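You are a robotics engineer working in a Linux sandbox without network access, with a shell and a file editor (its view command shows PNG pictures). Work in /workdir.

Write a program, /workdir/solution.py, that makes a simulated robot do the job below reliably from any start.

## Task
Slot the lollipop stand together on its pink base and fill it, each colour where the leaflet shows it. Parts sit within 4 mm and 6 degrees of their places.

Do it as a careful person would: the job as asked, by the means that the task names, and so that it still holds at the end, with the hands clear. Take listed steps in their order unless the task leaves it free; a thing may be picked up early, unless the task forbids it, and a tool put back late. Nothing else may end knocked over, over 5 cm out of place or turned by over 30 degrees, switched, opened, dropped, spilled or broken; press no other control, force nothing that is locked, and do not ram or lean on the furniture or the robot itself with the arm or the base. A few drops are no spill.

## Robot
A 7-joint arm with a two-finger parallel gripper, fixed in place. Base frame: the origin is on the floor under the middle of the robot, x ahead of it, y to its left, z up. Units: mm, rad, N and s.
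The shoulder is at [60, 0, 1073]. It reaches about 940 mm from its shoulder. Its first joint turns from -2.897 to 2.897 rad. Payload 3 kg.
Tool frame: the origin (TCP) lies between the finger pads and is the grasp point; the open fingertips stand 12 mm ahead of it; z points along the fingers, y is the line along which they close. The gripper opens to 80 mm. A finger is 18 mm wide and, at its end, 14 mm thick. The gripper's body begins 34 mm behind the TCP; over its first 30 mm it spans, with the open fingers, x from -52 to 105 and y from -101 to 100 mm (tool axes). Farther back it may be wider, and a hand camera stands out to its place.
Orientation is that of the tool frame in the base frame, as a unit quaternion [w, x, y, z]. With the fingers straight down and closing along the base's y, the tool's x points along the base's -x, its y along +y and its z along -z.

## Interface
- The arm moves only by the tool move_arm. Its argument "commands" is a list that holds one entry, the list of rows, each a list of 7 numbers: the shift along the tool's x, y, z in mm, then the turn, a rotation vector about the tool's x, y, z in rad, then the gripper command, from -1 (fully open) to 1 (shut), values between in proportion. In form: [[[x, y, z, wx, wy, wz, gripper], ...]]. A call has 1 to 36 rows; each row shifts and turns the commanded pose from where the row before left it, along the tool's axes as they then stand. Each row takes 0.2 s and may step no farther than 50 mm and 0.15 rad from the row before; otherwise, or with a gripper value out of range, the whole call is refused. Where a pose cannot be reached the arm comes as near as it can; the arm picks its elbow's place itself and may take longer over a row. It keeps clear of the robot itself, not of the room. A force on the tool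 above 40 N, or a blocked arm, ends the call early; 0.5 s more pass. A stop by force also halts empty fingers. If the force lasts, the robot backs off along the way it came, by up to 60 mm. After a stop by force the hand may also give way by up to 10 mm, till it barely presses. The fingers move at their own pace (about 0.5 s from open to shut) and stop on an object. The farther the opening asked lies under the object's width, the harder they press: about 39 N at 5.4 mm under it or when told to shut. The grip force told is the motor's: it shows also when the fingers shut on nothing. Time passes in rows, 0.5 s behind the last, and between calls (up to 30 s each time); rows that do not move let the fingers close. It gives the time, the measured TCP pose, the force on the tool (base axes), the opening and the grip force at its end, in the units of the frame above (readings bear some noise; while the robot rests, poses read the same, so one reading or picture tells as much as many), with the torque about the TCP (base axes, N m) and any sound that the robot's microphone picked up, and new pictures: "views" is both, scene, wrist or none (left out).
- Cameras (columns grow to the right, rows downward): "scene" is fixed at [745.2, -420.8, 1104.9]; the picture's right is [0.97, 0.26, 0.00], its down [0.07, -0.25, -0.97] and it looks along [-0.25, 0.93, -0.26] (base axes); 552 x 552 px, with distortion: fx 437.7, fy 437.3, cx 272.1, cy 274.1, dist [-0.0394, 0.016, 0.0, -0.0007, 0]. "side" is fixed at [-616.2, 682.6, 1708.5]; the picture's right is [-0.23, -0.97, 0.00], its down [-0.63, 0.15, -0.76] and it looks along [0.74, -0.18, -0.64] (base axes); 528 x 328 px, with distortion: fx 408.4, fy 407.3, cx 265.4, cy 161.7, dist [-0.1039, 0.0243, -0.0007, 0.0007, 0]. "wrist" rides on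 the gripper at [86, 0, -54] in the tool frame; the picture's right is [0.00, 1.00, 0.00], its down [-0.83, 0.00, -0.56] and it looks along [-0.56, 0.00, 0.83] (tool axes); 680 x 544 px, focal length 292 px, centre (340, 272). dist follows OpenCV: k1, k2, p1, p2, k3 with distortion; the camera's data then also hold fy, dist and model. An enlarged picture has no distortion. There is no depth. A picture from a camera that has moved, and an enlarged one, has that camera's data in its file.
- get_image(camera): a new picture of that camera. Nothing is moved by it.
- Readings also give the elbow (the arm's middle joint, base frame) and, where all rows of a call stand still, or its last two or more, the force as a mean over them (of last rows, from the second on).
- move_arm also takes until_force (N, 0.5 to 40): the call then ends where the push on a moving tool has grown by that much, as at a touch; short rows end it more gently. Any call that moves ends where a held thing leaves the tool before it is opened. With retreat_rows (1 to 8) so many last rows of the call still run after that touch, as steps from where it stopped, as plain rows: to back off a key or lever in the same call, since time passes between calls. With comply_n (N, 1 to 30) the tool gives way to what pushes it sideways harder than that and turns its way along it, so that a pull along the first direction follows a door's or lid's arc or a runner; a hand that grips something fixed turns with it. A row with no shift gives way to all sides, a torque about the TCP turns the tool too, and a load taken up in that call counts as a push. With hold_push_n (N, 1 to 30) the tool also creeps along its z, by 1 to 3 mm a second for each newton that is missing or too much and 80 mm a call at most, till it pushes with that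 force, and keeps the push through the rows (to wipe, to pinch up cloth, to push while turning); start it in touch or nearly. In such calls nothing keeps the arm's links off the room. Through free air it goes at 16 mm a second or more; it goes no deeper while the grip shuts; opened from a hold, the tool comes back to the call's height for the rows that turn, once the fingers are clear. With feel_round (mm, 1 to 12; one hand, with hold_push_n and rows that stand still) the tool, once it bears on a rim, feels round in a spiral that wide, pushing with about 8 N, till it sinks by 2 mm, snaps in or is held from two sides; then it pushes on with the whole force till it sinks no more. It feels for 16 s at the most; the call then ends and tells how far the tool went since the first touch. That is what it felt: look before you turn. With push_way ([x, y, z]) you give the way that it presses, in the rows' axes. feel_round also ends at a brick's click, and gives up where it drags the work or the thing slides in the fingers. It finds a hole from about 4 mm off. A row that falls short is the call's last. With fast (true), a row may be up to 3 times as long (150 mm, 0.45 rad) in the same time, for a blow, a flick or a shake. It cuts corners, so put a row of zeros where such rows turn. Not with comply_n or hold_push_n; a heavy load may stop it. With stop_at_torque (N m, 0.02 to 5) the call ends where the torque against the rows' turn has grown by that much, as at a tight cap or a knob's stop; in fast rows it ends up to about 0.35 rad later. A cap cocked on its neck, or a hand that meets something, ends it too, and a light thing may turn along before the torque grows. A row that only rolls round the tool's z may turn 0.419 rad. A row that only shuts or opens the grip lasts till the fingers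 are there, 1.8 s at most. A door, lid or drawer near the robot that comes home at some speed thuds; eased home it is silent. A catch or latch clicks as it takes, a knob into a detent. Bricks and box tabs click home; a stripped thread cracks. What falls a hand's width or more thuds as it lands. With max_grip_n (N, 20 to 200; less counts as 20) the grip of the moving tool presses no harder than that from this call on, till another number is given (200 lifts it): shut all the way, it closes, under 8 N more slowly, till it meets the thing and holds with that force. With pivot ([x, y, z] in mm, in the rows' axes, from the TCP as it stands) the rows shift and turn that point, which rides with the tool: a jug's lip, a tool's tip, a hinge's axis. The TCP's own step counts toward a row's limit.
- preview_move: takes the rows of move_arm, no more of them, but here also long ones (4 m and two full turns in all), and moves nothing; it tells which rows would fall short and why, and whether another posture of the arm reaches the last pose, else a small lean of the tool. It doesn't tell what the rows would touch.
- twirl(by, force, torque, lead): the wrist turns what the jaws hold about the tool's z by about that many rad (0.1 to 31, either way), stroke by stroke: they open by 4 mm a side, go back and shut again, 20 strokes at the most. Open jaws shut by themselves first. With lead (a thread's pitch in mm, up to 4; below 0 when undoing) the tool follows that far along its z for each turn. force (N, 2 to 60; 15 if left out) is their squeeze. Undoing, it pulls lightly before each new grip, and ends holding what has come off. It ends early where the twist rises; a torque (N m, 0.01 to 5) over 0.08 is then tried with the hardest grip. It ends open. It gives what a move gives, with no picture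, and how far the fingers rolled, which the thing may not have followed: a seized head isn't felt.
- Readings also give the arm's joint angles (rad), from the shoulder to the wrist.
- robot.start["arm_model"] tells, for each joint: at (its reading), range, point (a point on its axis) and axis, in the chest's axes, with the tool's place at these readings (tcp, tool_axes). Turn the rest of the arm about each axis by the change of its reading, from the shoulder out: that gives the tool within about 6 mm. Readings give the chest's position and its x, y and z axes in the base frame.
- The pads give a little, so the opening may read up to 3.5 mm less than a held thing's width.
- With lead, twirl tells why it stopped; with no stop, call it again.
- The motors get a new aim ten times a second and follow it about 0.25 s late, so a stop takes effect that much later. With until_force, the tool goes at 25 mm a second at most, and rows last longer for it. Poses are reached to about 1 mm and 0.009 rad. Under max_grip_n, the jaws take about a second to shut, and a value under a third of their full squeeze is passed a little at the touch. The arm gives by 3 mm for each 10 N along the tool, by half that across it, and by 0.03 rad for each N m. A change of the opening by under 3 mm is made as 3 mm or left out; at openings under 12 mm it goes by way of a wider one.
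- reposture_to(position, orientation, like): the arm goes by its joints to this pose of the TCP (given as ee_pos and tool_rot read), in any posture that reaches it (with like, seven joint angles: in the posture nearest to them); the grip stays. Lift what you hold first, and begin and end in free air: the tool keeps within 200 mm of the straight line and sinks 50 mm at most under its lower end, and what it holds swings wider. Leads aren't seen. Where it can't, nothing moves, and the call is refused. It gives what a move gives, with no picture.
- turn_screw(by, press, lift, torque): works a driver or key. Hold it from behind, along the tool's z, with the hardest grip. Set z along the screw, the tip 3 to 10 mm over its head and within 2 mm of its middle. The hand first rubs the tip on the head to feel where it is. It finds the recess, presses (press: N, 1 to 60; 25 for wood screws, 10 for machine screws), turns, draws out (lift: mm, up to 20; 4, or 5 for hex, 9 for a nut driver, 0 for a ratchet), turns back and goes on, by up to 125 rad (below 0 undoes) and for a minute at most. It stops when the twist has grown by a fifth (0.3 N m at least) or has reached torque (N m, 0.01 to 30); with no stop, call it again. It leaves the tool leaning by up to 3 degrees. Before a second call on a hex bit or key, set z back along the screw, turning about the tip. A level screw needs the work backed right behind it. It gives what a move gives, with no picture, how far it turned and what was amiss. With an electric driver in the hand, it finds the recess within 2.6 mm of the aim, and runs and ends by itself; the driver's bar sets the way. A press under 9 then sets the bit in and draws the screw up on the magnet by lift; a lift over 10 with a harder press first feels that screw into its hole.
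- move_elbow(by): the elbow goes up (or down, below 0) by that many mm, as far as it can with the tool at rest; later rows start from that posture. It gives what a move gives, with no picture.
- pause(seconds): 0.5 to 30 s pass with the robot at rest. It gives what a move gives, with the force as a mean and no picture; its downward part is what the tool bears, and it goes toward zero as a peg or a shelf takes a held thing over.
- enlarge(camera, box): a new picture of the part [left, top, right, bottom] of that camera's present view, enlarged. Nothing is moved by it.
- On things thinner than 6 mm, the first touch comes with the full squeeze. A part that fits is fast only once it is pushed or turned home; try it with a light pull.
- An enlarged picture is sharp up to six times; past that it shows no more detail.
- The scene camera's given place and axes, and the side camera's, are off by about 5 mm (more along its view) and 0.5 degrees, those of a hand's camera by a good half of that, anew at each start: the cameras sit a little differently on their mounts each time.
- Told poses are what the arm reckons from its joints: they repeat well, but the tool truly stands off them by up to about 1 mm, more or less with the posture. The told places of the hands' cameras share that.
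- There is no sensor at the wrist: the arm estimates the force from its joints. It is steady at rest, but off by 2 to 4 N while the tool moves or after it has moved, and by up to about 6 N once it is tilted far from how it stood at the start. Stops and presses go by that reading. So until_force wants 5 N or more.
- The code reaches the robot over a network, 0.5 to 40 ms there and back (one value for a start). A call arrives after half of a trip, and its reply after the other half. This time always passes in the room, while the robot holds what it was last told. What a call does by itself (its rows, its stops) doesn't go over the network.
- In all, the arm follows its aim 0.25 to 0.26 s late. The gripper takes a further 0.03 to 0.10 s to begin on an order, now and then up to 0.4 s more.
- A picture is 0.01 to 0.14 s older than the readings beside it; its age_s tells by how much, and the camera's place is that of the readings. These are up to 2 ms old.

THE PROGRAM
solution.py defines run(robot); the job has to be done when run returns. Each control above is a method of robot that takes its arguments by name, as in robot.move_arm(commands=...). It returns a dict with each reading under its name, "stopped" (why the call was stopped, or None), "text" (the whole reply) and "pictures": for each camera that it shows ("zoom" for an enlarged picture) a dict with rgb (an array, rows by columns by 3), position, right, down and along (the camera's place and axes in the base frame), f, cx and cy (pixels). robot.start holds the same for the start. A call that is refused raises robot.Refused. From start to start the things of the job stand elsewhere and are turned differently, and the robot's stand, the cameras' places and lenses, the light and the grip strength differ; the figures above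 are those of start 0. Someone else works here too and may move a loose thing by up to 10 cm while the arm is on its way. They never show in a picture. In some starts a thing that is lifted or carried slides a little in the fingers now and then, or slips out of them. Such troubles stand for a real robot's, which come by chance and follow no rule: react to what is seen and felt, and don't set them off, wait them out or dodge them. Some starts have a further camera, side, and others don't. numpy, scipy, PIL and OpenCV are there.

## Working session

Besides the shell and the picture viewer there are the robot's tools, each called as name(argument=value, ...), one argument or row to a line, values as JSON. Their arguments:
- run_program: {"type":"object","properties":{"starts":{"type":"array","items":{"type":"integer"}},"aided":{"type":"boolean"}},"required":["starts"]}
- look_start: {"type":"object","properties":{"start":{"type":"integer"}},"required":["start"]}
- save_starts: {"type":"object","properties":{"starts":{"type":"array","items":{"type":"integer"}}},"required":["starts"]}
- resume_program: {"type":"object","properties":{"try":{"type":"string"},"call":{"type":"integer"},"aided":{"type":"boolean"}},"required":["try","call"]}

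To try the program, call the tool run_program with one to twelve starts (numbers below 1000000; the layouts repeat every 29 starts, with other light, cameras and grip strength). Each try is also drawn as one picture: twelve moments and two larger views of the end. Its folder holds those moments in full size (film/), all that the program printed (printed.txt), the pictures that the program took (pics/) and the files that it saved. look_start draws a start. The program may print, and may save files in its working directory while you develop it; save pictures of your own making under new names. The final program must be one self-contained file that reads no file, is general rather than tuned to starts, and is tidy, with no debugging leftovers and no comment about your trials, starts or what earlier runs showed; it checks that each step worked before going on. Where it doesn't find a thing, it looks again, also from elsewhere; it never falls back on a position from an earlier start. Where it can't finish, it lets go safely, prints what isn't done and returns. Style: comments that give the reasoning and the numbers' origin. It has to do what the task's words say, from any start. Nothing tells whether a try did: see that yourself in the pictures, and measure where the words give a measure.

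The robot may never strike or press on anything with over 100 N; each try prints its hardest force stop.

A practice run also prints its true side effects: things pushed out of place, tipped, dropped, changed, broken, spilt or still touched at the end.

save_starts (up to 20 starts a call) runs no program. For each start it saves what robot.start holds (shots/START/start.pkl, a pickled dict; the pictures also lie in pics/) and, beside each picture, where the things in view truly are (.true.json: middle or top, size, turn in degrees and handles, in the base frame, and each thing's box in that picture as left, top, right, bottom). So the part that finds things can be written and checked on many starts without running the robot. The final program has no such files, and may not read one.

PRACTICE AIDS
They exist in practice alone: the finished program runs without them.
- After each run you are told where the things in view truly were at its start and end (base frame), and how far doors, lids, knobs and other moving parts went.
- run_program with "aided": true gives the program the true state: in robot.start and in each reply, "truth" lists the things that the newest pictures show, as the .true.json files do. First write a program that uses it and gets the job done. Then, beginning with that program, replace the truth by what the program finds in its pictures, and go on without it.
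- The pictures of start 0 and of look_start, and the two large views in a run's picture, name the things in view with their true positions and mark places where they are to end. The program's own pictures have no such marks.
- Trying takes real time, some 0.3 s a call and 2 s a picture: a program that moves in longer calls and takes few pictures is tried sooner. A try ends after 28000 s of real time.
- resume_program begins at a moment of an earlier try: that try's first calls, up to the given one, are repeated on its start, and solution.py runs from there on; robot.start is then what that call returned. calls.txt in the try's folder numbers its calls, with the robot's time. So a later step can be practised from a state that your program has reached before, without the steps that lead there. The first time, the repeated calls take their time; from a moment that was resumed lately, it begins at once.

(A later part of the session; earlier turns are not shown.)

```bash
cd /workdir && cat src/f_arm.py src/g_planning.py
```

```text
# ---------------------------------------------------------------------------------------------------------------------
# Driving the robot
# ---------------------------------------------------------------------------------------------------------------------

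class Arm:
    """The robot's controls in terms of poses. Rows add up on the commanded pose, so that is tracked here as aim."""

    def __init__(self, robot):
        self.robot, self.kinematics, self.camera = robot, Kinematics(robot.start), Camera()
        self.aim = np.eye(4)
        self.read(robot.start)
        self.width = self.opening

    def read(self, reading):
        w, x, y, z = reading["tool_rot"]
        self.tool = shift(reading["ee_pos"]) @ turn(Rotation.from_quat([x, y, z, w]).as_rotvec())
        self.posture, self.opening = np.array(reading["joint angles"]), reading["opening"]
        self.force, self.stopped = np.array(reading["force"]), reading["stopped"]
        distance, angle = apart(self.aim, self.tool)
        self.short = bool(self.stopped) or distance > 4 or angle > 0.03
        if self.short:
            self.aim = self.tool

    def pass_through(self, poses, **options):
        """One row for each pose, and a last one in which the arm comes to rest."""
        grip = float(np.clip(1 - self.width / 40, -1, 1))
        for batch in np.array_split(poses, 1 + (len(poses) - 1) // 35):
            steps = [inv(a) @ b for a, b in zip([self.aim, *batch], [*batch, batch[-1]])]
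            rows = [[*step[:3, 3].tolist(), *turn_of(step).tolist(), grip] for step in steps]
            reading = self.robot.move_arm(commands=[rows], **options)
            self.aim = batch[-1]
            self.read(reading)
            if self.short:
                break

    def move(self, goal, step=15, **options):
        """A straight move, in rows of step mm."""
        distance, angle = apart(self.aim, goal)
        count = max(1, int(np.ceil(max(distance / step, angle / 0.08))))
        change = inv(self.aim) @ goal
        self.pass_through([self.aim @ shift(share * change[:3, 3]) @ turn(share * turn_of(change))
                           for share in np.linspace(0, 1, count + 1)[1:]], **options)

    def swing_through(self, postures):
        """Takes the tool along the curve that it makes when all joints turn evenly, at 3/4 of a row's limits."""
        if np.any(np.greater(apart(self.aim, self.tool), (1.5, 0.014))):  # more than the arm's own error: left by a stop
            self.aim = self.tool
        rows = []
        for first, last in zip([self.posture, *postures], postures):
            rough = self.kinematics.forward(np.linspace(first, last, 11))[0]
            pace = np.max([apart(a, b) for a, b in zip(rough, rough[1:])] / np.array([37, 0.11]))
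            rows.extend(np.linspace(first, last, 2 + int(10 * pace))[1:])
        self.pass_through(self.kinematics.forward(rows)[0])

    def reposture(self, posture):
        """Rows leave the elbow to the arm, so it may have to be set. Where that is refused, it stays as it is."""
        goal = self.kinematics.forward(posture)[0][0]
        x, y, z, w = Rotation.from_matrix(goal[:3, :3]).as_quat().tolist()
        with contextlib.suppress(self.robot.Refused):
            reading = self.robot.reposture_to(position=goal[:3, 3].tolist(), orientation=[w, x, y, z],
                                              like=posture.tolist())
            self.aim = goal
            self.read(reading)

    def set_fingers(self, width):
        self.width = min(width, 80)
        self.move(self.aim)

    def picture(self, camera="wrist"):
        return self.robot.get_image(camera=camera)["pictures"][camera]

    def view_of(self, picture):
        return View(picture, self.camera, moved(self.tool, [PALM, *finger_boxes(self.opening)]))

    def look(self):
        return self.view_of(self.picture())

    def look_closely(self, view, points):
        """Enlarged views of the points, from where the given view was taken, in tiles that are enlarged about threefold."""
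        pixels, size = view.project(points), np.array(view.rgb.shape[1::-1])
        left, top = np.clip(pixels.min(0) - [90, 35], 0, size - 60)
        right, bottom = np.clip(pixels.max(0) + [90, 35], 60, size)
        rows = np.linspace(top, bottom, 2 + int((bottom - top) / 230))
        replies = (self.robot.enlarge(camera="wrist", box=[int(left), int(upper), int(right), int(lower)])
                   for upper, lower in zip(rows, rows[1:]))
        return [self.view_of(reply["pictures"]["zoom"]) for reply in replies]

    def balance_white(self):
        """Sets the camera's gains so that the white shanks of the open fingers come out grey."""
        view = self.look()
        shanks = np.array([[[10, s * (self.opening / 2 + out + back / 3), -back] for back in range(16, 30, 2)]
                           for s in (1, -1) for out in (8, 10, 12)])
        white = np.median(view.sample(view.project(carry(self.tool, shanks))), (0, 1))
        gains = self.camera.gains / white
        self.camera.gains = np.float32(gains / gains.min())


# ---------------------------------------------------------------------------------------------------------------------
# Planning grips and routes
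# ---------------------------------------------------------------------------------------------------------------------

IMPOSSIBLE = 1000.0
STAND_OFF = 60.0  # the hand comes in and leaves along its fingers by this much
BALL_WIDTH, BALL_AHEAD = 26.0, 4.5  # a ball sinks into the pads' grooves; held this far out, the tips clear the table
ARM_FOOT, MAST = box(-130, 150, -100, 100, 0, 1000), box(-175, -160, 165, 180, 0, 1600)  # as the room cameras show them


def crowding(room, least, ample):
    """A cost that grows as the room shrinks from ample to least."""
    return np.where(room < least, IMPOSSIBLE, 3 * np.clip((ample - room) / (ample - least), 0, 1) ** 2)


def raised(pose, height):
    return shift(height * Z) @ pose


def backed(tool, distance=STAND_OFF):
    return tool @ shift(-distance * Z)


def spread_over(poses, balls):
    """Centres (poses, balls, 3) and radii of balls that ride with each of the poses."""
    poses = np.array(poses)
    return balls[:, :3] @ poses[:, :3, :3].transpose(0, 2, 1) + poses[:, None, :3, 3], balls[:, 3]


def tools_round(point, azimuth, tilts):
    """Tool poses at a point, from all sides, with the fingers closing along a level line."""
    return [shift(point) @ turn((azimuth + aside * DEG) * Z) @ turn(tilt * DEG * Y) @ DOWN
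            for aside in range(0, 360, 15) for tilt in tilts]


def grips_to_fit(thing):
    """Cost, tool pose and width of each grip in which the hand camera sees what has to be slotted in."""
    if isinstance(thing.shape, Lollipop):
        # By the ball, the stick slanting towards the camera: its tip is then seen, and the hand keeps off the card.
        stick = -thing.pose[:3, 2]
        for tool in tools_round(thing.pose[:3, 3], heading(stick), range(-54, 55, 9)):
            x, y, z = stick @ tool[:3, :3]
            slant = np.arctan2(x, z) / DEG
            if abs(y) < 0.55 and 30 < slant < 58:
                yield ((slant - 45) / 14) ** 2 + (y / 0.45) ** 2, backed(tool, BALL_AHEAD), BALL_WIDTH
        return
    if thing.shape is SIDE:  # by the two edges of its post, so that the camera faces the panel
        spots = [(cost, shift(POST_X, 0, SIDE_HEIGHT - depth) @ turn(s * np.pi / 2 * Z))
                 for s in (1, -1) for cost, depth in ((0, 26), (0.5, 17))]
        width, leans = POST_WIDTH, (0, 12, 24, 36, -12, -24)
    else:  # from above and off the middle, so that the camera looks down past the near end
        width, heights, offsets = ((RAIL_WIDTH, (15, 18), (28, 5, 50)) if thing.shape is RAIL
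                                   else (CARD_THICKNESS, (CARD_HEIGHT - 26, CARD_HEIGHT - 14), (40, 60)))
        spots = [(abs(x - offsets[0]) / 30 + 0.5 * (z > heights[0]), turn(angle * Z) @ shift(-x, 0, z))
                 for x in offsets for z in heights for angle in (0, np.pi)]
        leans = (0, 12, 24, -12, -24)
    for (cost, spot), lean in itertools.product(spots, leans):
        tool = thing.pose @ spot @ DOWN @ turn(-lean * DEG * Y)
        if room_round(*spread_over([tool], HAND_BALLS), thing.boxes)[0] > 4:
            yield cost + (lean / 30) ** 2, tool, width


def grips_to_shift(thing):
    """As above, for merely laying a thing elsewhere. Any grip on a lollipop will do that keeps off its frill."""
    if not isinstance(thing.shape, Lollipop):
        yield from grips_to_fit(thing)
        return
    stick, fingers = -thing.pose[:3, 2], finger_boxes(BALL_WIDTH) + finger_boxes(BALL_WIDTH + 14)
    frill = np.array([[*FRILL_RADIUS * level(angle)[:2], -STICK_START, 0] for angle in np.arange(0, 360, 30) * DEG]
                     + [[0, 0, -down, STICK_RADIUS] for down in range(24, 50, 3)])
    for tool in tools_round(thing.pose[:3, 3], heading(stick), range(-48, 49, 12)):
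        sideways, steepness = abs(stick @ tool[:3, 1]), -tool[2, 2]
        if sideways < 0.05:
            yield 4 + 6 * (1 - steepness), shift((STICK_START + 12) * stick) @ backed(tool, 6), 2 * STICK_RADIUS
        away = -unit(stick - (stick @ tool[:3, 1]) * tool[:3, 1])
        for aside in (0, 2, 4):  # a slanting grip holds the ball nearer to the pads' edge, and past 45 degrees poorly
            grip = shift(aside * away) @ backed(tool, BALL_AHEAD)
            if (room_round(*spread_over([inv(grip) @ thing.pose], frill), fingers)[0] > 0
                    and room_round(*spread_over([grip], HAND_BALLS), thing.boxes)[0] > 4):
                yield 2 * sideways + 4 * (sideways > 0.75) + 3 * (1 - steepness) + aside / 2, grip, BALL_WIDTH
                break


def tools_to_push(thing, way):
    """Cost and pose of the shut fingers behind a lollipop's ball: down by the table, or just over the frill."""
    frame = shift(thing.pose[:3, 3]) @ turn(heading(way) * Z)
    stances = [(roll, pitch, -7) for roll in (0, -20, 20) for pitch in (0, -20, 20)] + [(0, 0, 5.5), (0, 20, 5.5)]
    for (roll, pitch, height), quarter, aside in itertools.product(stances, range(4), (0, -3, 3)):
        attitude = turn(DEG * (roll * X + pitch * Y)) @ turn(quarter * np.pi / 2 * Z) @ DOWN
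        ahead, _, below = np.abs(attitude[:3, :2]) @ [9, 14]  # how far the tips' corners stand out from their middle
        tool = frame @ shift(-BALL_RADIUS - 5 - ahead, aside, height + below) @ backed(attitude, 12)
        if room_round(*spread_over([tool, backed(tool, 20)], hand_balls(0)), thing.boxes).min() > 0.5:
            yield (abs(roll) + abs(pitch)) / 30 + abs(aside) / 6 + 0.3 * (quarter % 2) + 0.5 * (height > 0), tool


def alike_poses(shape, pose):
    """The poses in which a shape fills the same room."""
    count = 24 if isinstance(shape, Lollipop) else 1 if shape is SIDE else 2
    return [pose @ turn(2 * np.pi * k / count * Z) for k in range(count)]


def nearest_alike(shape, pose, near):
    if isinstance(shape, Lollipop):
        return shift(pose[:3, 3]) @ swing(near[:3, 2], pose[:3, 2]) @ shift(-near[:3, 3]) @ near
    return min(alike_poses(shape, pose), key=lambda alike: apart(alike, near)[1])


class Reach(typing.NamedTuple):
    """How the hand takes or leaves a thing."""
    cost: float = IMPOSSIBLE
    tool: np.ndarray = None
    width: float = 0.0  # of the thing between the pads
    gap: float = 0.0  # of the open fingers
    rise: float = 0.0  # that lifts the thing clear of all else
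    empty: np.ndarray = None  # posture from which the empty hand moves in
    laden: np.ndarray = None  # posture with the thing lifted


def cheapest(reaches):
    return sorted(reaches, key=lambda reach: reach.cost)


class Planner:
    """Plans over the scene's table, among the given things."""

    def __init__(self, kinematics, scene, things):
        self.kinematics, self.scene, self.things = kinematics, scene, things
        self.boxes, self.floor = [ARM_FOOT, MAST] + boxes_of(things), scene.table_height

    def room(self, centres, radii):
        return np.minimum(room_round(centres, radii, self.boxes), (centres[..., 2] - radii).min(1) - self.floor)

    def rise_for(self, shape, pose):
        rises = np.arange(40, 141, 10)
        rooms = self.room(*spread_over([raised(pose, rise) for rise in rises], shape.balls))
        return rises[np.argmax(rooms >= min(20, rooms.max()))] + shape.sag

    def for_hand(self, tool, width, rise, cost=0.0):
        """Weighs a pose of the hand alone. Its tips may come close to the table, whose height is known well."""
        way = [backed(tool, distance) for distance in (0, 12, 25, 40, STAND_OFF)]
        way += [raised(tool, height) for height in np.linspace(0, rise, 5)[1:]]
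        cost += crowding(self.room(*spread_over(way, HAND_BALLS)).min(), 4, 16)
        reaches = [Reach()]
        for gap, risk in ((round(width + 14), 0), (round(width + 7), 1)) if cost < IMPOSSIBLE else ():
            fingers = room_round(*spread_over(way, hand_balls(gap)[len(HAND_BALLS):]), self.boxes).min()
            tips = min(pose[2, 3] - np.abs(pose[2, :3]) @ half for pose, half, _ in moved(tool, finger_boxes(gap)))
            risk += crowding(fingers, 0.5, 7) + crowding(tips - self.floor, -1, 1.5)
            reaches.append(Reach(cost + risk, tool, width, gap, rise))
            if risk < 1:
                break
        return cheapest(reaches)[0]

    def for_arm(self, reach, near=None):
        """Adds the best posture of the arm, if need be one near a given posture, and its cost."""
        postures = self.kinematics.postures(reach.tool) if reach.cost < IMPOSSIBLE else []
        if len(postures):
            balls = self.kinematics.arm_balls(postures)[1:]
            costs = self.kinematics.strain(postures) + crowding(self.room(*balls), 8, 45)
            costs += crowding(room_round(*balls, [MAST], within=110), 60, 110)  # the elbow nears it as the hand rises
            if near is not None:  # swinging the wrist over makes for a long carry
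                costs += 0.3 * np.abs(postures[:, 4] - near[4])
            for index in np.argsort(costs)[:12:4]:
                empty, laden = (self.kinematics.follow(postures[index], end)
                                for end in (backed(reach.tool), raised(reach.tool, reach.rise)))
                if costs[index] < IMPOSSIBLE and empty is not None and laden is not None:
                    return reach._replace(cost=reach.cost + costs[index], empty=empty, laden=laden)
        return Reach()

    def delivery(self, shape, hold, width, goals, posture, bound=IMPOSSIBLE):
        """The best way to leave a thing at one of alike goals, given its pose in the tool frame."""
        best, rise = Reach(), self.rise_for(shape, goals[0])
        for reach in cheapest(self.for_hand(goal @ inv(hold), width, rise) for goal in goals):
            if reach.cost < min(best.cost, bound):
                best = cheapest([best, self.for_arm(reach, posture)])[0]
        return best

    def picks(self, thing, grips):
        """The grips for which the hand has room. A thing that lies under another is taken only if need be."""
        lifted = spread_over([raised(thing.pose, height) for height in (3, 6, 10, 15)], thing.shape.balls)
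        covered = room_round(*lifted, boxes_of(t for t in self.things if isinstance(t.shape, Part))).min() < -1.5
        rise = self.rise_for(thing.shape, thing.pose)
        return cheapest(self.for_hand(tool, width, rise, cost + 3 * covered) for cost, tool, width in grips)

    def transfer(self, thing, picks, goals, bound=IMPOSSIBLE):
        """The best of the picks for bringing the thing to a goal, with the cost of the whole."""
        best = Reach()
        for pick in picks:
            pick = self.for_arm(pick) if pick.cost < bound else pick
            if pick.cost < bound:
                hold = inv(pick.tool) @ thing.pose
                drop = self.delivery(thing.shape, hold, pick.width, goals, pick.laden, bound - pick.cost)
                total = pick.cost + drop.cost
                if total < bound:
                    best, bound = pick._replace(cost=total), total - 0.3  # a smaller gain is not worth the search
        return best

    def ease_of(self, shape, goal):
        """The cost of leaving a lollipop at a goal, from the best of some usual grips."""
        holds = {aside: inv(backed(DOWN @ turn(aside * DEG * X) @ turn(-42 * DEG * Y), BALL_AHEAD))
                 for aside in (0, -22, 22)}
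        return min(abs(aside) / 22 + self.delivery(shape, hold, BALL_WIDTH, alike_poses(shape, goal), None).cost
                   for aside, hold in holds.items())

    def fitting(self, thing, goal):
        return self.transfer(thing, self.picks(thing, grips_to_fit(thing)), alike_poses(thing.shape, goal))

    def free_spots(self, thing):
        """Cost and pose of unlike ways for the thing to lie on the table in easy reach, the roomy and near ones first."""
        flat = shift(*-thing.pose[:2, 3], 0) @ lying(thing, self.floor)
        spots = [shift(self.kinematics.shoulder * [1, 1, 0] + radius * level(azimuth * DEG)) @ turn(yaw * DEG * Z) @ flat
                 for radius in range(380, 760, 45) for azimuth in range(-150, 150, 5) for yaw in range(0, 360, 45)]
        spots = np.array([spot for spot in spots if self.scene.from_edge(spot[:3, 3]) > 55
                          and min(map(self.scene.from_edge, carry(spot, thing.shape.feet))) > 45])
        rooms = room_round(*spread_over(spots, thing.shape.balls), self.boxes)
        costs = crowding(rooms, 15, 55) + norm(spots[:, :3, 3] - thing.pose[:3, 3], axis=1) / 300
        while costs.min() < IMPOSSIBLE:
            best = np.argmin(costs)
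            yield costs[best], spots[best]
            unlike = np.abs(spots - spots[best])
            costs[(unlike[:, :3, :3].max((1, 2)) < 0.1) & (unlike[:, :3, 3].max(1) < 80)] = IMPOSSIBLE

    def strokes(self, thing):
        """Cost and vector of each straight slide that leaves a lollipop's ball with more room for a finger."""
        lengths = np.arange(0, 160, 5)
        for way in map(level, np.arange(0, 360, 5) * DEG):
            centres, radii = spread_over([shift(length * way) @ thing.pose for length in lengths], thing.shape.balls)
            rooms = room_round(centres, radii, self.boxes)
            inside = np.array([self.scene.from_edge(ball) for ball in centres[:, 0]])
            passable = np.logical_and.accumulate((rooms > min(rooms[0], 0) - 1) & (inside >= min(inside[0], 50)))
            gained = np.where(passable, np.minimum(room_round(centres[:, :1], radii[:1], self.boxes), 28), -99)
            if gained.max() > gained[0] + 6:
                length = lengths[np.argmax(gained)]
                yield length / 50 + (28 - gained.max()) / 4, (length + 5) * way

    def pushing(self, thing):
        """The reach and the stroke by which the shut fingers best slide a lollipop out into the open."""
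        best = Reach(), None
        for effort, stroke in sorted(self.strokes(thing), key=lambda entry: entry[0]):
            for cost, tool in tools_to_push(thing, stroke) if effort + 1 < best[0].cost else ():
                if self.room(*spread_over([tool, shift(stroke) @ tool], hand_balls(0))).min() < 1:
                    continue
                way = [shift(share * stroke) @ backed(tool, distance)
                       for share in np.linspace(0, 1, 12) for distance in (0, 25, STAND_OFF)]
                cost += effort + crowding(room_round(*spread_over(way, hand_balls(0)), self.boxes).min(), 1, 8)
                if cost + 1 < best[0].cost and self.for_arm(Reach(0, shift(stroke) @ tool)).cost < AWKWARD:
                    best = min(best, (self.for_arm(Reach(cost, tool)), stroke), key=lambda push: push[0].cost)
        return best

    def shifting(self, thing, picks, goal, later):
        """The pick and the spot for laying a thing where the later planner can best take it for its goal."""
        least, best = IMPOSSIBLE, (Reach(), None)
        for cost, spot in itertools.islice(later.free_spots(thing), 60):
            if picks[0].cost + cost + 2.5 > least:  # leaving it and taking it again cost that much at best
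                break
            cost += min(later.fitting(Thing(thing.shape, spot), goal).cost, 8)  # at worst it is shifted once more
            pick = self.transfer(thing, picks, [spot], least - cost)
            if pick.cost + cost < least:
                least, best = pick.cost + cost, (pick, spot)
        return best

    def rooms_along(self, postures, balls):
        """The room round arm, hand and load at every 10 mm or so of moves from each posture to the next."""
        ends = spread_over(self.kinematics.forward(postures)[0], balls)[0]
        counts = 2 + norm(np.diff(ends, axis=0), axis=2).max(1) // 10
        dense = np.vstack([np.linspace(a, b, int(count)) for a, b, count in zip(postures, postures[1:], counts)])
        tools, centres, radii = self.kinematics.arm_balls(dense)
        return np.minimum(self.room(*spread_over(tools, balls)), self.room(centres, radii))

    def route(self, start, goal, balls):
        """Legs, each of postures, from start to goal: straight up, round the shoulder as low as is clear, and down."""
        bend_to, shoulder = self.kinematics.bend_to, self.kinematics.shoulder
        ends = self.kinematics.forward([start, goal])[0][:, :3, 3] - shoulder
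        count = 2 + int(np.abs(goal - start).max() / 0.4)
        radii, azimuths, heights = (np.linspace(*pair, count) for pair in (norm(ends[:, :2], axis=1), heading(ends.T),
                                                                           ends[:, 2]))
        cramped = [max(0, 25 - self.rooms_along([end, end], balls)[0]) for end in (start, goal)]
        best_room, best = 6, None
        for rise in (None, 0, 30, 60, 90, 130, 180, 240):
            points = np.c_[radii * np.cos(azimuths), radii * np.sin(azimuths),
                           heights if rise is None else np.full(count, heights.max() + rise)]
            up, down = ([posture, *bend_to(np.tile(posture, (4, 1)), shoulder + np.linspace(end, point, 5)[1:])]
                        for posture, end, point in zip((start, goal), ends, points[[0, -1]]))
            across = bend_to(np.linspace(up[-1], down[-1], count), shoulder + points)
            room = min(self.rooms_along(leg, balls).min() + excused
                       for leg, excused in zip((up, down, across), (*cramped, 0)))
            if room > best_room:
                best_room, best = room, [up, *(across[k:k + 3] for k in range(0, count - 1, 2)), down[::-1]]
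            if room > 18:
                break
        if best is None:
            raise NoWay("there is no clear way")
        return [leg[1:] for leg in best if norm(leg[-1] - leg[0]) > 0.002]
```

```bash
cd /workdir && cat src/h_stand.py; sed -n 1,250p src/i_job.py
```

```text
# ---------------------------------------------------------------------------------------------------------------------
# The stand. Its frame is the base's: seen from the front, x runs to the right and y to the back.
# ---------------------------------------------------------------------------------------------------------------------

SLOT_FLOOR = BASE_HEIGHT - SLOT_DEPTH


class Place:
    """Where a part belongs, the places that bear it, and the thing that sits there."""

    def __init__(self, name, shape, pose, bearers):
        self.name, self.shape, self.pose, self.bearers, self.thing = name, shape, pose, bearers, None
        self.nudges_left = 4  # for setting its thing straight


class Stand:
    def __init__(self, base, rows):
        """places are in the order of the leaflet's steps."""
        self.base, self.rest = base, base.pose
        sides = [Place(name + " side", SIDE, shift(x, 0, SLOT_FLOOR) @ turn(np.pi / 2 * Z), [])
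                 for name, x in (("left", -SLOT_X), ("right", SLOT_X))]
        rails = [Place(name + " rail", RAIL, shift(0, y, SLOT_FLOOR + height - RAIL_NOTCH), sides)
                 for name, (y, height) in zip(("back", "front"), SEATS)]
        card = Place("header card", CARD, shift(0, FORK_X, SLOT_FLOOR + FORK_FLOOR - CARD_NOTCH), sides)
        holes = [Place(f"{colour} lollipop in the {rail.name}", LOLLIPOPS[colour],
                       rail.pose @ shift(x, 0, RAIL_HEIGHT - HOLE_DEPTH + STICK_END), [rail])
                 for rail, row in zip(rails, rows)  # the far end of a row first, so that the hand need not reach over
                 for x, colour in sorted(zip(HOLE_XS, row), key=lambda hole: -norm(carry(base.pose, hole[0] * X)))]
        self.places = [*sides, *rails[::-1], card, *holes]  # the low rail first: it spaces the sides for the high one

    @property
    def things(self):
        return [self.base] + [place.thing for place in self.places if place.thing]

    def due(self, place):
        """The pose that a part has in a stand without play."""
        return self.base.pose @ place.pose

    def opening(self, place):
        """The pose in which a part meets its bearers as they stand: a side can lean by 4 degrees in its slot."""
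        due = self.due(place)
        foot = carry(due, place.shape.feet.mean(0) + RAIL_NOTCH * Z)
        offsets = [carry(bearer.thing.pose @ inv(self.due(bearer)), foot) - foot for bearer in place.bearers]
        return shift(np.mean(offsets, 0) * [1, 1, 0]) @ due if offsets else due

    def empty(self):
        return [place for place in self.places if not place.thing]

    def coming(self, place):
        """Stand-ins for the parts that will have been added by the time this place is filled."""
        return [Thing(other.shape, self.due(other)) for other in self.empty()[:self.empty().index(place)]]

    def lean(self, place):
        """How far a lollipop's ball stands to the right of its hole and behind it."""
        return (place.thing.pose - self.opening(place))[:3, 3] @ self.base.pose[:3, :2]

    def leans(self, place):
        """A side no longer rights itself from 2.4 degrees on. A lollipop leans by 5 degrees against the middle of a
        wall of its hole, but can roll on into a corner, and passes 6 degrees once its ball has gone 4 mm that way."""
        if isinstance(place.shape, Lollipop):
            return np.abs(self.lean(place)).min() > 2.5
        return place.shape is SIDE and abs(place.thing.pose[:3, 2] @ self.base.pose[:3, 0]) > 1.2 * DEG

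    def to_straighten(self):
        return [place for place in self.places if place.thing and place.nudges_left and self.leans(place)]

    def shift_to(self, pose):
        change = pose @ inv(self.base.pose)
        for thing in self.things:
            thing.pose = change @ thing.pose

    def fit(self, views, scene):
        """Brings the poses of base, sides and rails up to date. False if the stand is not seen where it was."""
        self.shift_to(self.rest)
        places = [place for place in self.places if place.thing and place.shape in (SIDE, RAIL)]
        frame = [self.base] + [place.thing for place in places]
        whole = np.array([1.5, 1.5, 1, 0.003, 0.003, 0.008])

        def arrange(values):
            base = self.rest @ shift((values[:6] * whole)[:3]) @ turn((values[:6] * whole)[3:])
            return [base] + [base @ place.pose @ (shift(0.4 * a, 0.3 * b, 0) @ turn(0.03 * c * X) if place.shape is SIDE
                                                  else shift(1.5 * a, 0.5 * b, 0.4 * c))
                             for place, (a, b, c) in zip(places, values[6:].reshape(-1, 3))]

        fit = Fit([thing.shape for thing in frame], views, arrange, 3 + 3 * len(frame), boxes_of(scene.things, frame))
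        if fit.share > 0.5:
            self.shift_to(fit.pose)
            for thing, pose in zip(frame, fit.poses):
                thing.pose = pose
        return fit.share > 0.5

    def find(self, views, scene):
        """Looks for the stand all about the place where it stood."""
        first = self.rest
        tops = scene.plan(views, BASE_HEIGHT).matches(["pink"], rectangle(236, 156), rectangle(276, 196))
        for guess in [first] + [nearest_alike(BASE, raised(top, -BASE_HEIGHT), first) for top in tops[:1]]:
            self.shift_to(guess)
            self.rest = fit_things(self.things, views, (6, 6, 0.3), (0.001, 0.001, 0.05),
                                   boxes_of(scene.things, self.things)).pose
            if self.fit(views, scene):
                return
        self.rest = first
        self.shift_to(first)

    def sits(self, place, views, scene):
        """Whether a part that was let go has its feet home and leans only by its play. None if it is not seen well."""
        thing = place.thing
        fit = fit_things([thing], views, 2, 0.04, boxes_of(scene.things, [thing]))
        if scene.gone(thing, fit.pose, views) or (fit.samples > 60 and fit.share < 0.35):
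            return False
        if not fit.good:
            return None
        goal, thing.pose = nearest_alike(place.shape, self.opening(place), fit.pose), fit.pose
        off = np.abs(carry(fit.pose, place.shape.feet) - carry(goal, place.shape.feet))
        return bool(np.all(off < np.maximum([4, 4, 0], place.shape.home)) and apart(fit.pose, goal)[1] < 12 * DEG)


# ---------------------------------------------------------------------------------------------------------------------
# The job
# ---------------------------------------------------------------------------------------------------------------------

TOUCH = 9.0  # N; the force reading is off by up to 4 N on the move
AWKWARD = 4.5  # a dearer grip than this is so cramped that the thing is better laid elsewhere first
PATIENCE = 30  # steps without a further place being filled


class Job:
    def __init__(self, robot):
        self.arm, self.scene, self.stand = Arm(robot), Scene(), None
        self.held, self.hold = None, None  # the thing in the hand and its pose in the tool frame
        self.sag = 0  # how much lower than that it may hang
        self.pick, self.origin = None, None  # how and from what pose it was taken
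        self.to_blame = []  # the posture to blame if something now goes wrong
        self.trouble = None  # the last Retry, until things have been looked at again
        self.way_is_clear = self.approved = False

    def planner(self, but=(), also=()):
        things = [thing for thing in (*self.scene.things, *also) if thing not in (*but, self.held)]
        return Planner(self.arm.kinematics, self.scene, things)

    @property
    def base(self):
        return self.scene.all(BASE)[0]

    def loose(self, shape):
        return [thing for thing in self.scene.all(shape) if thing not in self.stand.things]

    # Moving ----------------------------------------------------------------------------------------------------------

    def check_hold(self):
        if self.held:
            self.held.pose = self.arm.tool @ self.hold
            if self.arm.opening < 0.4 * self.pick.width:
                lost, self.held = self.held, None
                self.scene.things.remove(lost)
                raise Retry(f"the {lost.shape.name} has slipped out")

    def move(self, goal, **options):
        self.arm.move(goal, **options)
        self.check_hold()

    def travel(self, posture):
        balls = hand_balls(round(self.arm.opening))
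        if self.held:
            load = self.held.shape.balls
            sagging = inv(self.arm.tool) @ raised(self.held.pose, -self.sag)
            balls = np.vstack([balls, np.c_[carry(sagging, load[:, :3]), load[:, 3]]])
        self.to_blame = [posture]
        for leg in self.planner().route(self.arm.posture, posture, balls):
            self.arm.swing_through(leg)
            if not self.arm.stopped and (self.arm.short or np.abs(self.arm.posture - leg[-1]).max() > 0.35):
                self.arm.reposture(leg[-1])
            self.check_hold()
            if self.arm.short:
                raise Retry("the arm was stopped on its way")

    # Looking ---------------------------------------------------------------------------------------------------------

    def look_down(self, point, yaw=0, tilt=0.1):
        """A list of one view of a point, or of none. It is taken from over shoulder height, above all on a table."""
        shoulder, planner = self.arm.kinematics.shoulder, self.planner()
        out = (point - shoulder) * [1, 1, 0]
        for radius in np.arange(np.clip(norm(out), 520, 850), 400, -40):
            tool = (shift(shoulder + radius * unit(out) + 30 * Z) @ turn((heading(out) + yaw * DEG) * Z)
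                    @ shift((330 * tilt - 150) * X) @ turn(tilt * Y) @ DOWN)  # the point is then in mid picture
            reach = planner.for_arm(planner.for_hand(backed(tool, -STAND_OFF), 66, 0))
            if reach.cost < AWKWARD:
                with contextlib.suppress(NoWay):
                    self.travel(reach.empty)
                    self.to_blame = []
                    return [self.arm.look()]
        return []

    def look_round(self, point):
        """Views of a point from the left, from above and from the right."""
        return self.look_down(point, -80, 0.2) + self.look_down(point, 0, 0.5) + self.look_down(point, 80, 0.2)

    def beside(self, point, degrees, radius=600):
        """A point at a handy distance from the shoulder, that much further round it."""
        shoulder = self.arm.kinematics.shoulder
        return shoulder + radius * level(heading(point - shoulder) + degrees * DEG)

    def find_base(self):
        """Looks round for the base, first where the room camera sees pink. Learns the camera's place and the table."""
        overview, first = View(self.arm.picture("scene"), Camera()), self.arm.tool[:3, 3]
        for _, middle, _ in blobs(overview, "pink", 7)[:1]:
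            first = overview.at_height(middle, self.arm.kinematics.shoulder[2] - 300)  # at about a table's height
        for aside in (0, 30, -30, 60, -60, 90, -90, 120, -120):
            for eye, direction in base_rays(self.look_down(self.beside(first, aside))):
                middle = eye + 400 * direction / max(-direction[2], 0.3)
                self.arm.balance_white()  # again, since the fingers take on some of the colour of what is under them
                views = [view for aside in (-50, -25, 0, 25) for view in self.look_down(self.beside(middle, aside))]
                views += self.look_round(middle)
                rays = base_rays(views)
                middle = meeting_point(rays) if len(rays) > 1 else middle
                for top in Plan(views, middle, 200, middle[2]).matches(["pink"], rectangle(236, 156),
                                                                       rectangle(276, 196))[:1]:
                    base = Thing(BASE, raised(top, -BASE_HEIGHT))
                    for _ in range(2):
                        fit = calibrate(self.arm.camera, base, views)
                        base.pose = fit.pose
                    if fit.good:
                        self.scene.things, self.scene.table_height = [base], base.pose[2, 3]
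                        self.scene.table_outline = Plan(views, middle, 900, base.pose[2, 3]).table_outline()
                        return views
                    self.arm.camera.offset = np.eye(4)
        raise Stuck("the pink base was not found")

    def complete_scene(self, views):
        """Finds what is not known yet, looking from further places for as long as something is missing."""
        self.scene.find_missing(views)
        for aside, radius in ((-25, 700), (20, 700), (-50, 600), (0, 500), (45, 600), (0, 850)):
            if not self.scene.missing():
                break
            views = views[-3:] + self.look_round(self.beside(self.base.middle, aside, radius))
            self.scene.find_missing(views)

    def survey(self):
        self.arm.set_fingers(80)
        self.arm.balance_white()
        views = self.find_base()
        self.complete_scene(views)
        for leaflet in self.scene.all(LEAFLET):
            rows = read_leaflet(leaflet, views) or read_leaflet(leaflet, self.look_round(carry(leaflet.pose, 150 * X)))
            if rows:
                self.choose_front(rows)
                self.stand = Stand(self.base, rows)
                return
        raise Stuck("the leaflet could not be read")

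    def choose_front(self, rows):
        """The base is the same both ways round. The stand faces the arm or the lollipops, unless it is cramped so."""
        sweets = [thing.middle for thing in self.scene.things if isinstance(thing.shape, Lollipop)]
        front = unit(self.arm.kinematics.shoulder - self.base.middle)
        front += sum(0.1 * unit(sweet - self.base.middle) for sweet in sweets)
        parts = [thing for thing in self.scene.things if isinstance(thing.shape, Part)]

        def cost(pose):
            stand = Stand(Thing(BASE, pose), rows)
            return 2.5 * (pose[:3, 1] @ front > 0) + max(
                self.planner(parts, stand.coming(place)).ease_of(place.shape, stand.due(place))
                for place in stand.places if isinstance(place.shape, Lollipop))

        self.base.pose = min(alike_poses(BASE, self.base.pose), key=cost)

    def look_again(self):
        """Forgets whatever is no longer where it was, and finds it anew."""
        self.arm.set_fingers(80)
        views = self.trouble.views + self.look_round(self.arm.tool[:3, 3])
        if not self.stand.fit(views, self.scene):
            views += self.look_round(self.base.middle)
            self.stand.find(views, self.scene)
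        for thing in [thing for thing in self.scene.things if thing not in self.stand.things]:
            fit = fit_things([thing], views, 2, 0.02, boxes_of(self.scene.things, [thing]))
            if self.scene.gone(thing, thing.pose, views) or (fit.samples > 60 and not fit.good):
                self.scene.things.remove(thing)
        for place in self.stand.empty()[:1]:  # a part that slipped out may have fallen into its place
            if place.shape.name in self.scene.missing():
                place.thing = Thing(place.shape, self.stand.due(place))
                if self.stand.sits(place, views, self.scene):
                    self.scene.things.append(place.thing)
                else:
                    place.thing = None
        self.complete_scene(views)
        self.trouble, self.way_is_clear = None, False

    def fit_stand(self, views):
        if not self.stand.fit(views, self.scene):
            raise Retry("the stand is not where it was")

    def fit_held(self, view, just_taken=False):
        """Measures the thing's pose in the hand, if it is seen. Along the pads it can slide and pivot, but not across."""
        shape, tool, screens = self.held.shape, self.arm.tool, boxes_of(self.scene.things, [self.held])
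        by_ball = self.pick.width == BALL_WIDTH  # a ball turns every way, but cannot go far and still be held
        turns, views = np.array([0.04] * 3 if by_ball else [0.01, 0.03, 0.01]), [view]

        def fit_from(pose, doubt):
            along = 2 * (min(doubt, 0.75) if by_ball else doubt)
            deeper = 0.1 * along if shape is CARD and view in views else along  # edge on, it shows little of its depth
            return fit_things([Thing(shape, pose)], views, (along, 1, deeper), turns * doubt, screens, tool)

        fit = fit_from(self.held.pose, 1 if just_taken else 0.15)
        if fit.support < 0.7 and shape is CARD:
            corner = min(carry(self.held.pose, shape.balls[:, :3]), key=lambda point: view.project(point)[1])
            views = self.arm.look_closely(view, [corner, tool[:3, 3]])
            fit = fit_from(self.held.pose, 0.5)
        if fit.support < 0.7:
            down = unit(carry(turn(-turn_of(tool)), -Z) * [1, 0, 1])
            slides, pivots, twists = (((0, 5), range(-54, 55, 18), (0, -14, 14)) if by_ball
                                      else (range(0, 41, 4), range(-30, 31, 3), (0,)))
            guesses = np.array([tool @ shift(slide * down) @ turn(pivot * DEG * Y) @ turn(twist * DEG * Z) @ self.hold
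                                for slide in slides for pivot in pivots for twist in twists])
            if not by_ball:
                filled = colour_share(views, np.array([carry(pose, shape.inside) for pose in guesses]), shape.colour, [])
                guesses = [*guesses[len(pivots) // 2::len(pivots)], *guesses[np.argsort(-filled)[:24:2]]]
            fits = [fit_from(self.held.pose, 1)] + [fit_from(fit_from(pose, 3).pose, 1) for pose in guesses]
            least = max(0.7, fit.support + 0.15) if fit.good else 0.55  # hiding edges must not pass for seeing them
            fit = max((other for other in fits if other.good and other.support > least and other.seen > fit.seen + 5),
                      key=lambda other: other.support + other.closeness, default=fit)
        if fit.good and by_ball:  # how far off its tip is has to be told from sizes, so a pixel's error counts
            views = self.arm.look_closely(view, carry(fit.pose, [BALL_RADIUS * Z, -STICK_END * Z]))
            fit = max(fit_from(fit.pose, 0.5), fit, key=lambda other: other.good and other.support > 0.55)
        if fit.good:
            self.held.pose, self.hold = fit.pose, inv(tool) @ fit.pose
        seen = fit.good or fit.share > 0.6  # most of its edges, though not all that a measurement needs
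        self.sag = shape.sag if seen else 60
        return seen

    # Taking and leaving ----------------------------------------------------------------------------------------------

    def approach(self, thing, reach):
        self.arm.set_fingers(reach.gap)
        self.travel(reach.empty)
        tool = reach.tool
        for distance in (20, 0):  # it may be moved at any time, so it is looked at before each leg
            view = self.arm.look()
            fit = self.scene.locate(thing, [view], (2.5, 2.5, 0.7), (0.015, 0.015, 0.04))
            if fit.support < 0.7:
                fit = max(fit, self.scene.locate(thing, [view], 4, 0.08), key=lambda fit: fit.closeness * fit.good)
            change = fit.pose @ inv(thing.pose)
            if not fit.good or (fit.support < 0.85 and self.scene.gone(thing, fit.pose, [view])):
                self.move(backed(tool))
                raise Retry(f"the {thing.shape.name} is not where it was", view)
            tool = shift(carry(change, tool[:3, 3])) @ turn(turn_of(change) * Z) @ shift(-tool[:3, 3]) @ tool
            thing.pose = fit.pose
            self.move(backed(tool, distance), step=5, until_force=TOUCH)
            if apart(self.arm.tool, backed(tool, distance))[0] > 4:
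                self.move(backed(tool))
                raise Retry(f"something is in the way to the {thing.shape.name}")

    def take(self, thing, pick):
        self.approach(thing, pick)
        self.arm.set_fingers(0)
        if abs(self.arm.opening - pick.width) > min(4, 0.6 * pick.width):
            self.arm.set_fingers(pick.gap)
            self.move(backed(self.arm.aim))
            raise Retry(f"the fingers missed the {thing.shape.name}")
        self.held, self.hold, self.pick, self.origin = thing, inv(self.arm.tool) @ thing.pose, pick, thing.pose
        self.move(raised(self.arm.aim, pick.rise), step=8)
        gripped = inv(self.hold)[:3, 3]
        self.fit_held(self.arm.look(), just_taken=True)
        if norm(carry(self.hold, gripped)) > (4 if thing.shape is CARD else 9):
            self.leave_at(self.origin, pick.gap)
            raise Retry(f"the {thing.shape.name} has slid in the fingers")

    def release(self, gap):
        self.held.pose, self.held = self.arm.tool @ self.hold, None
```

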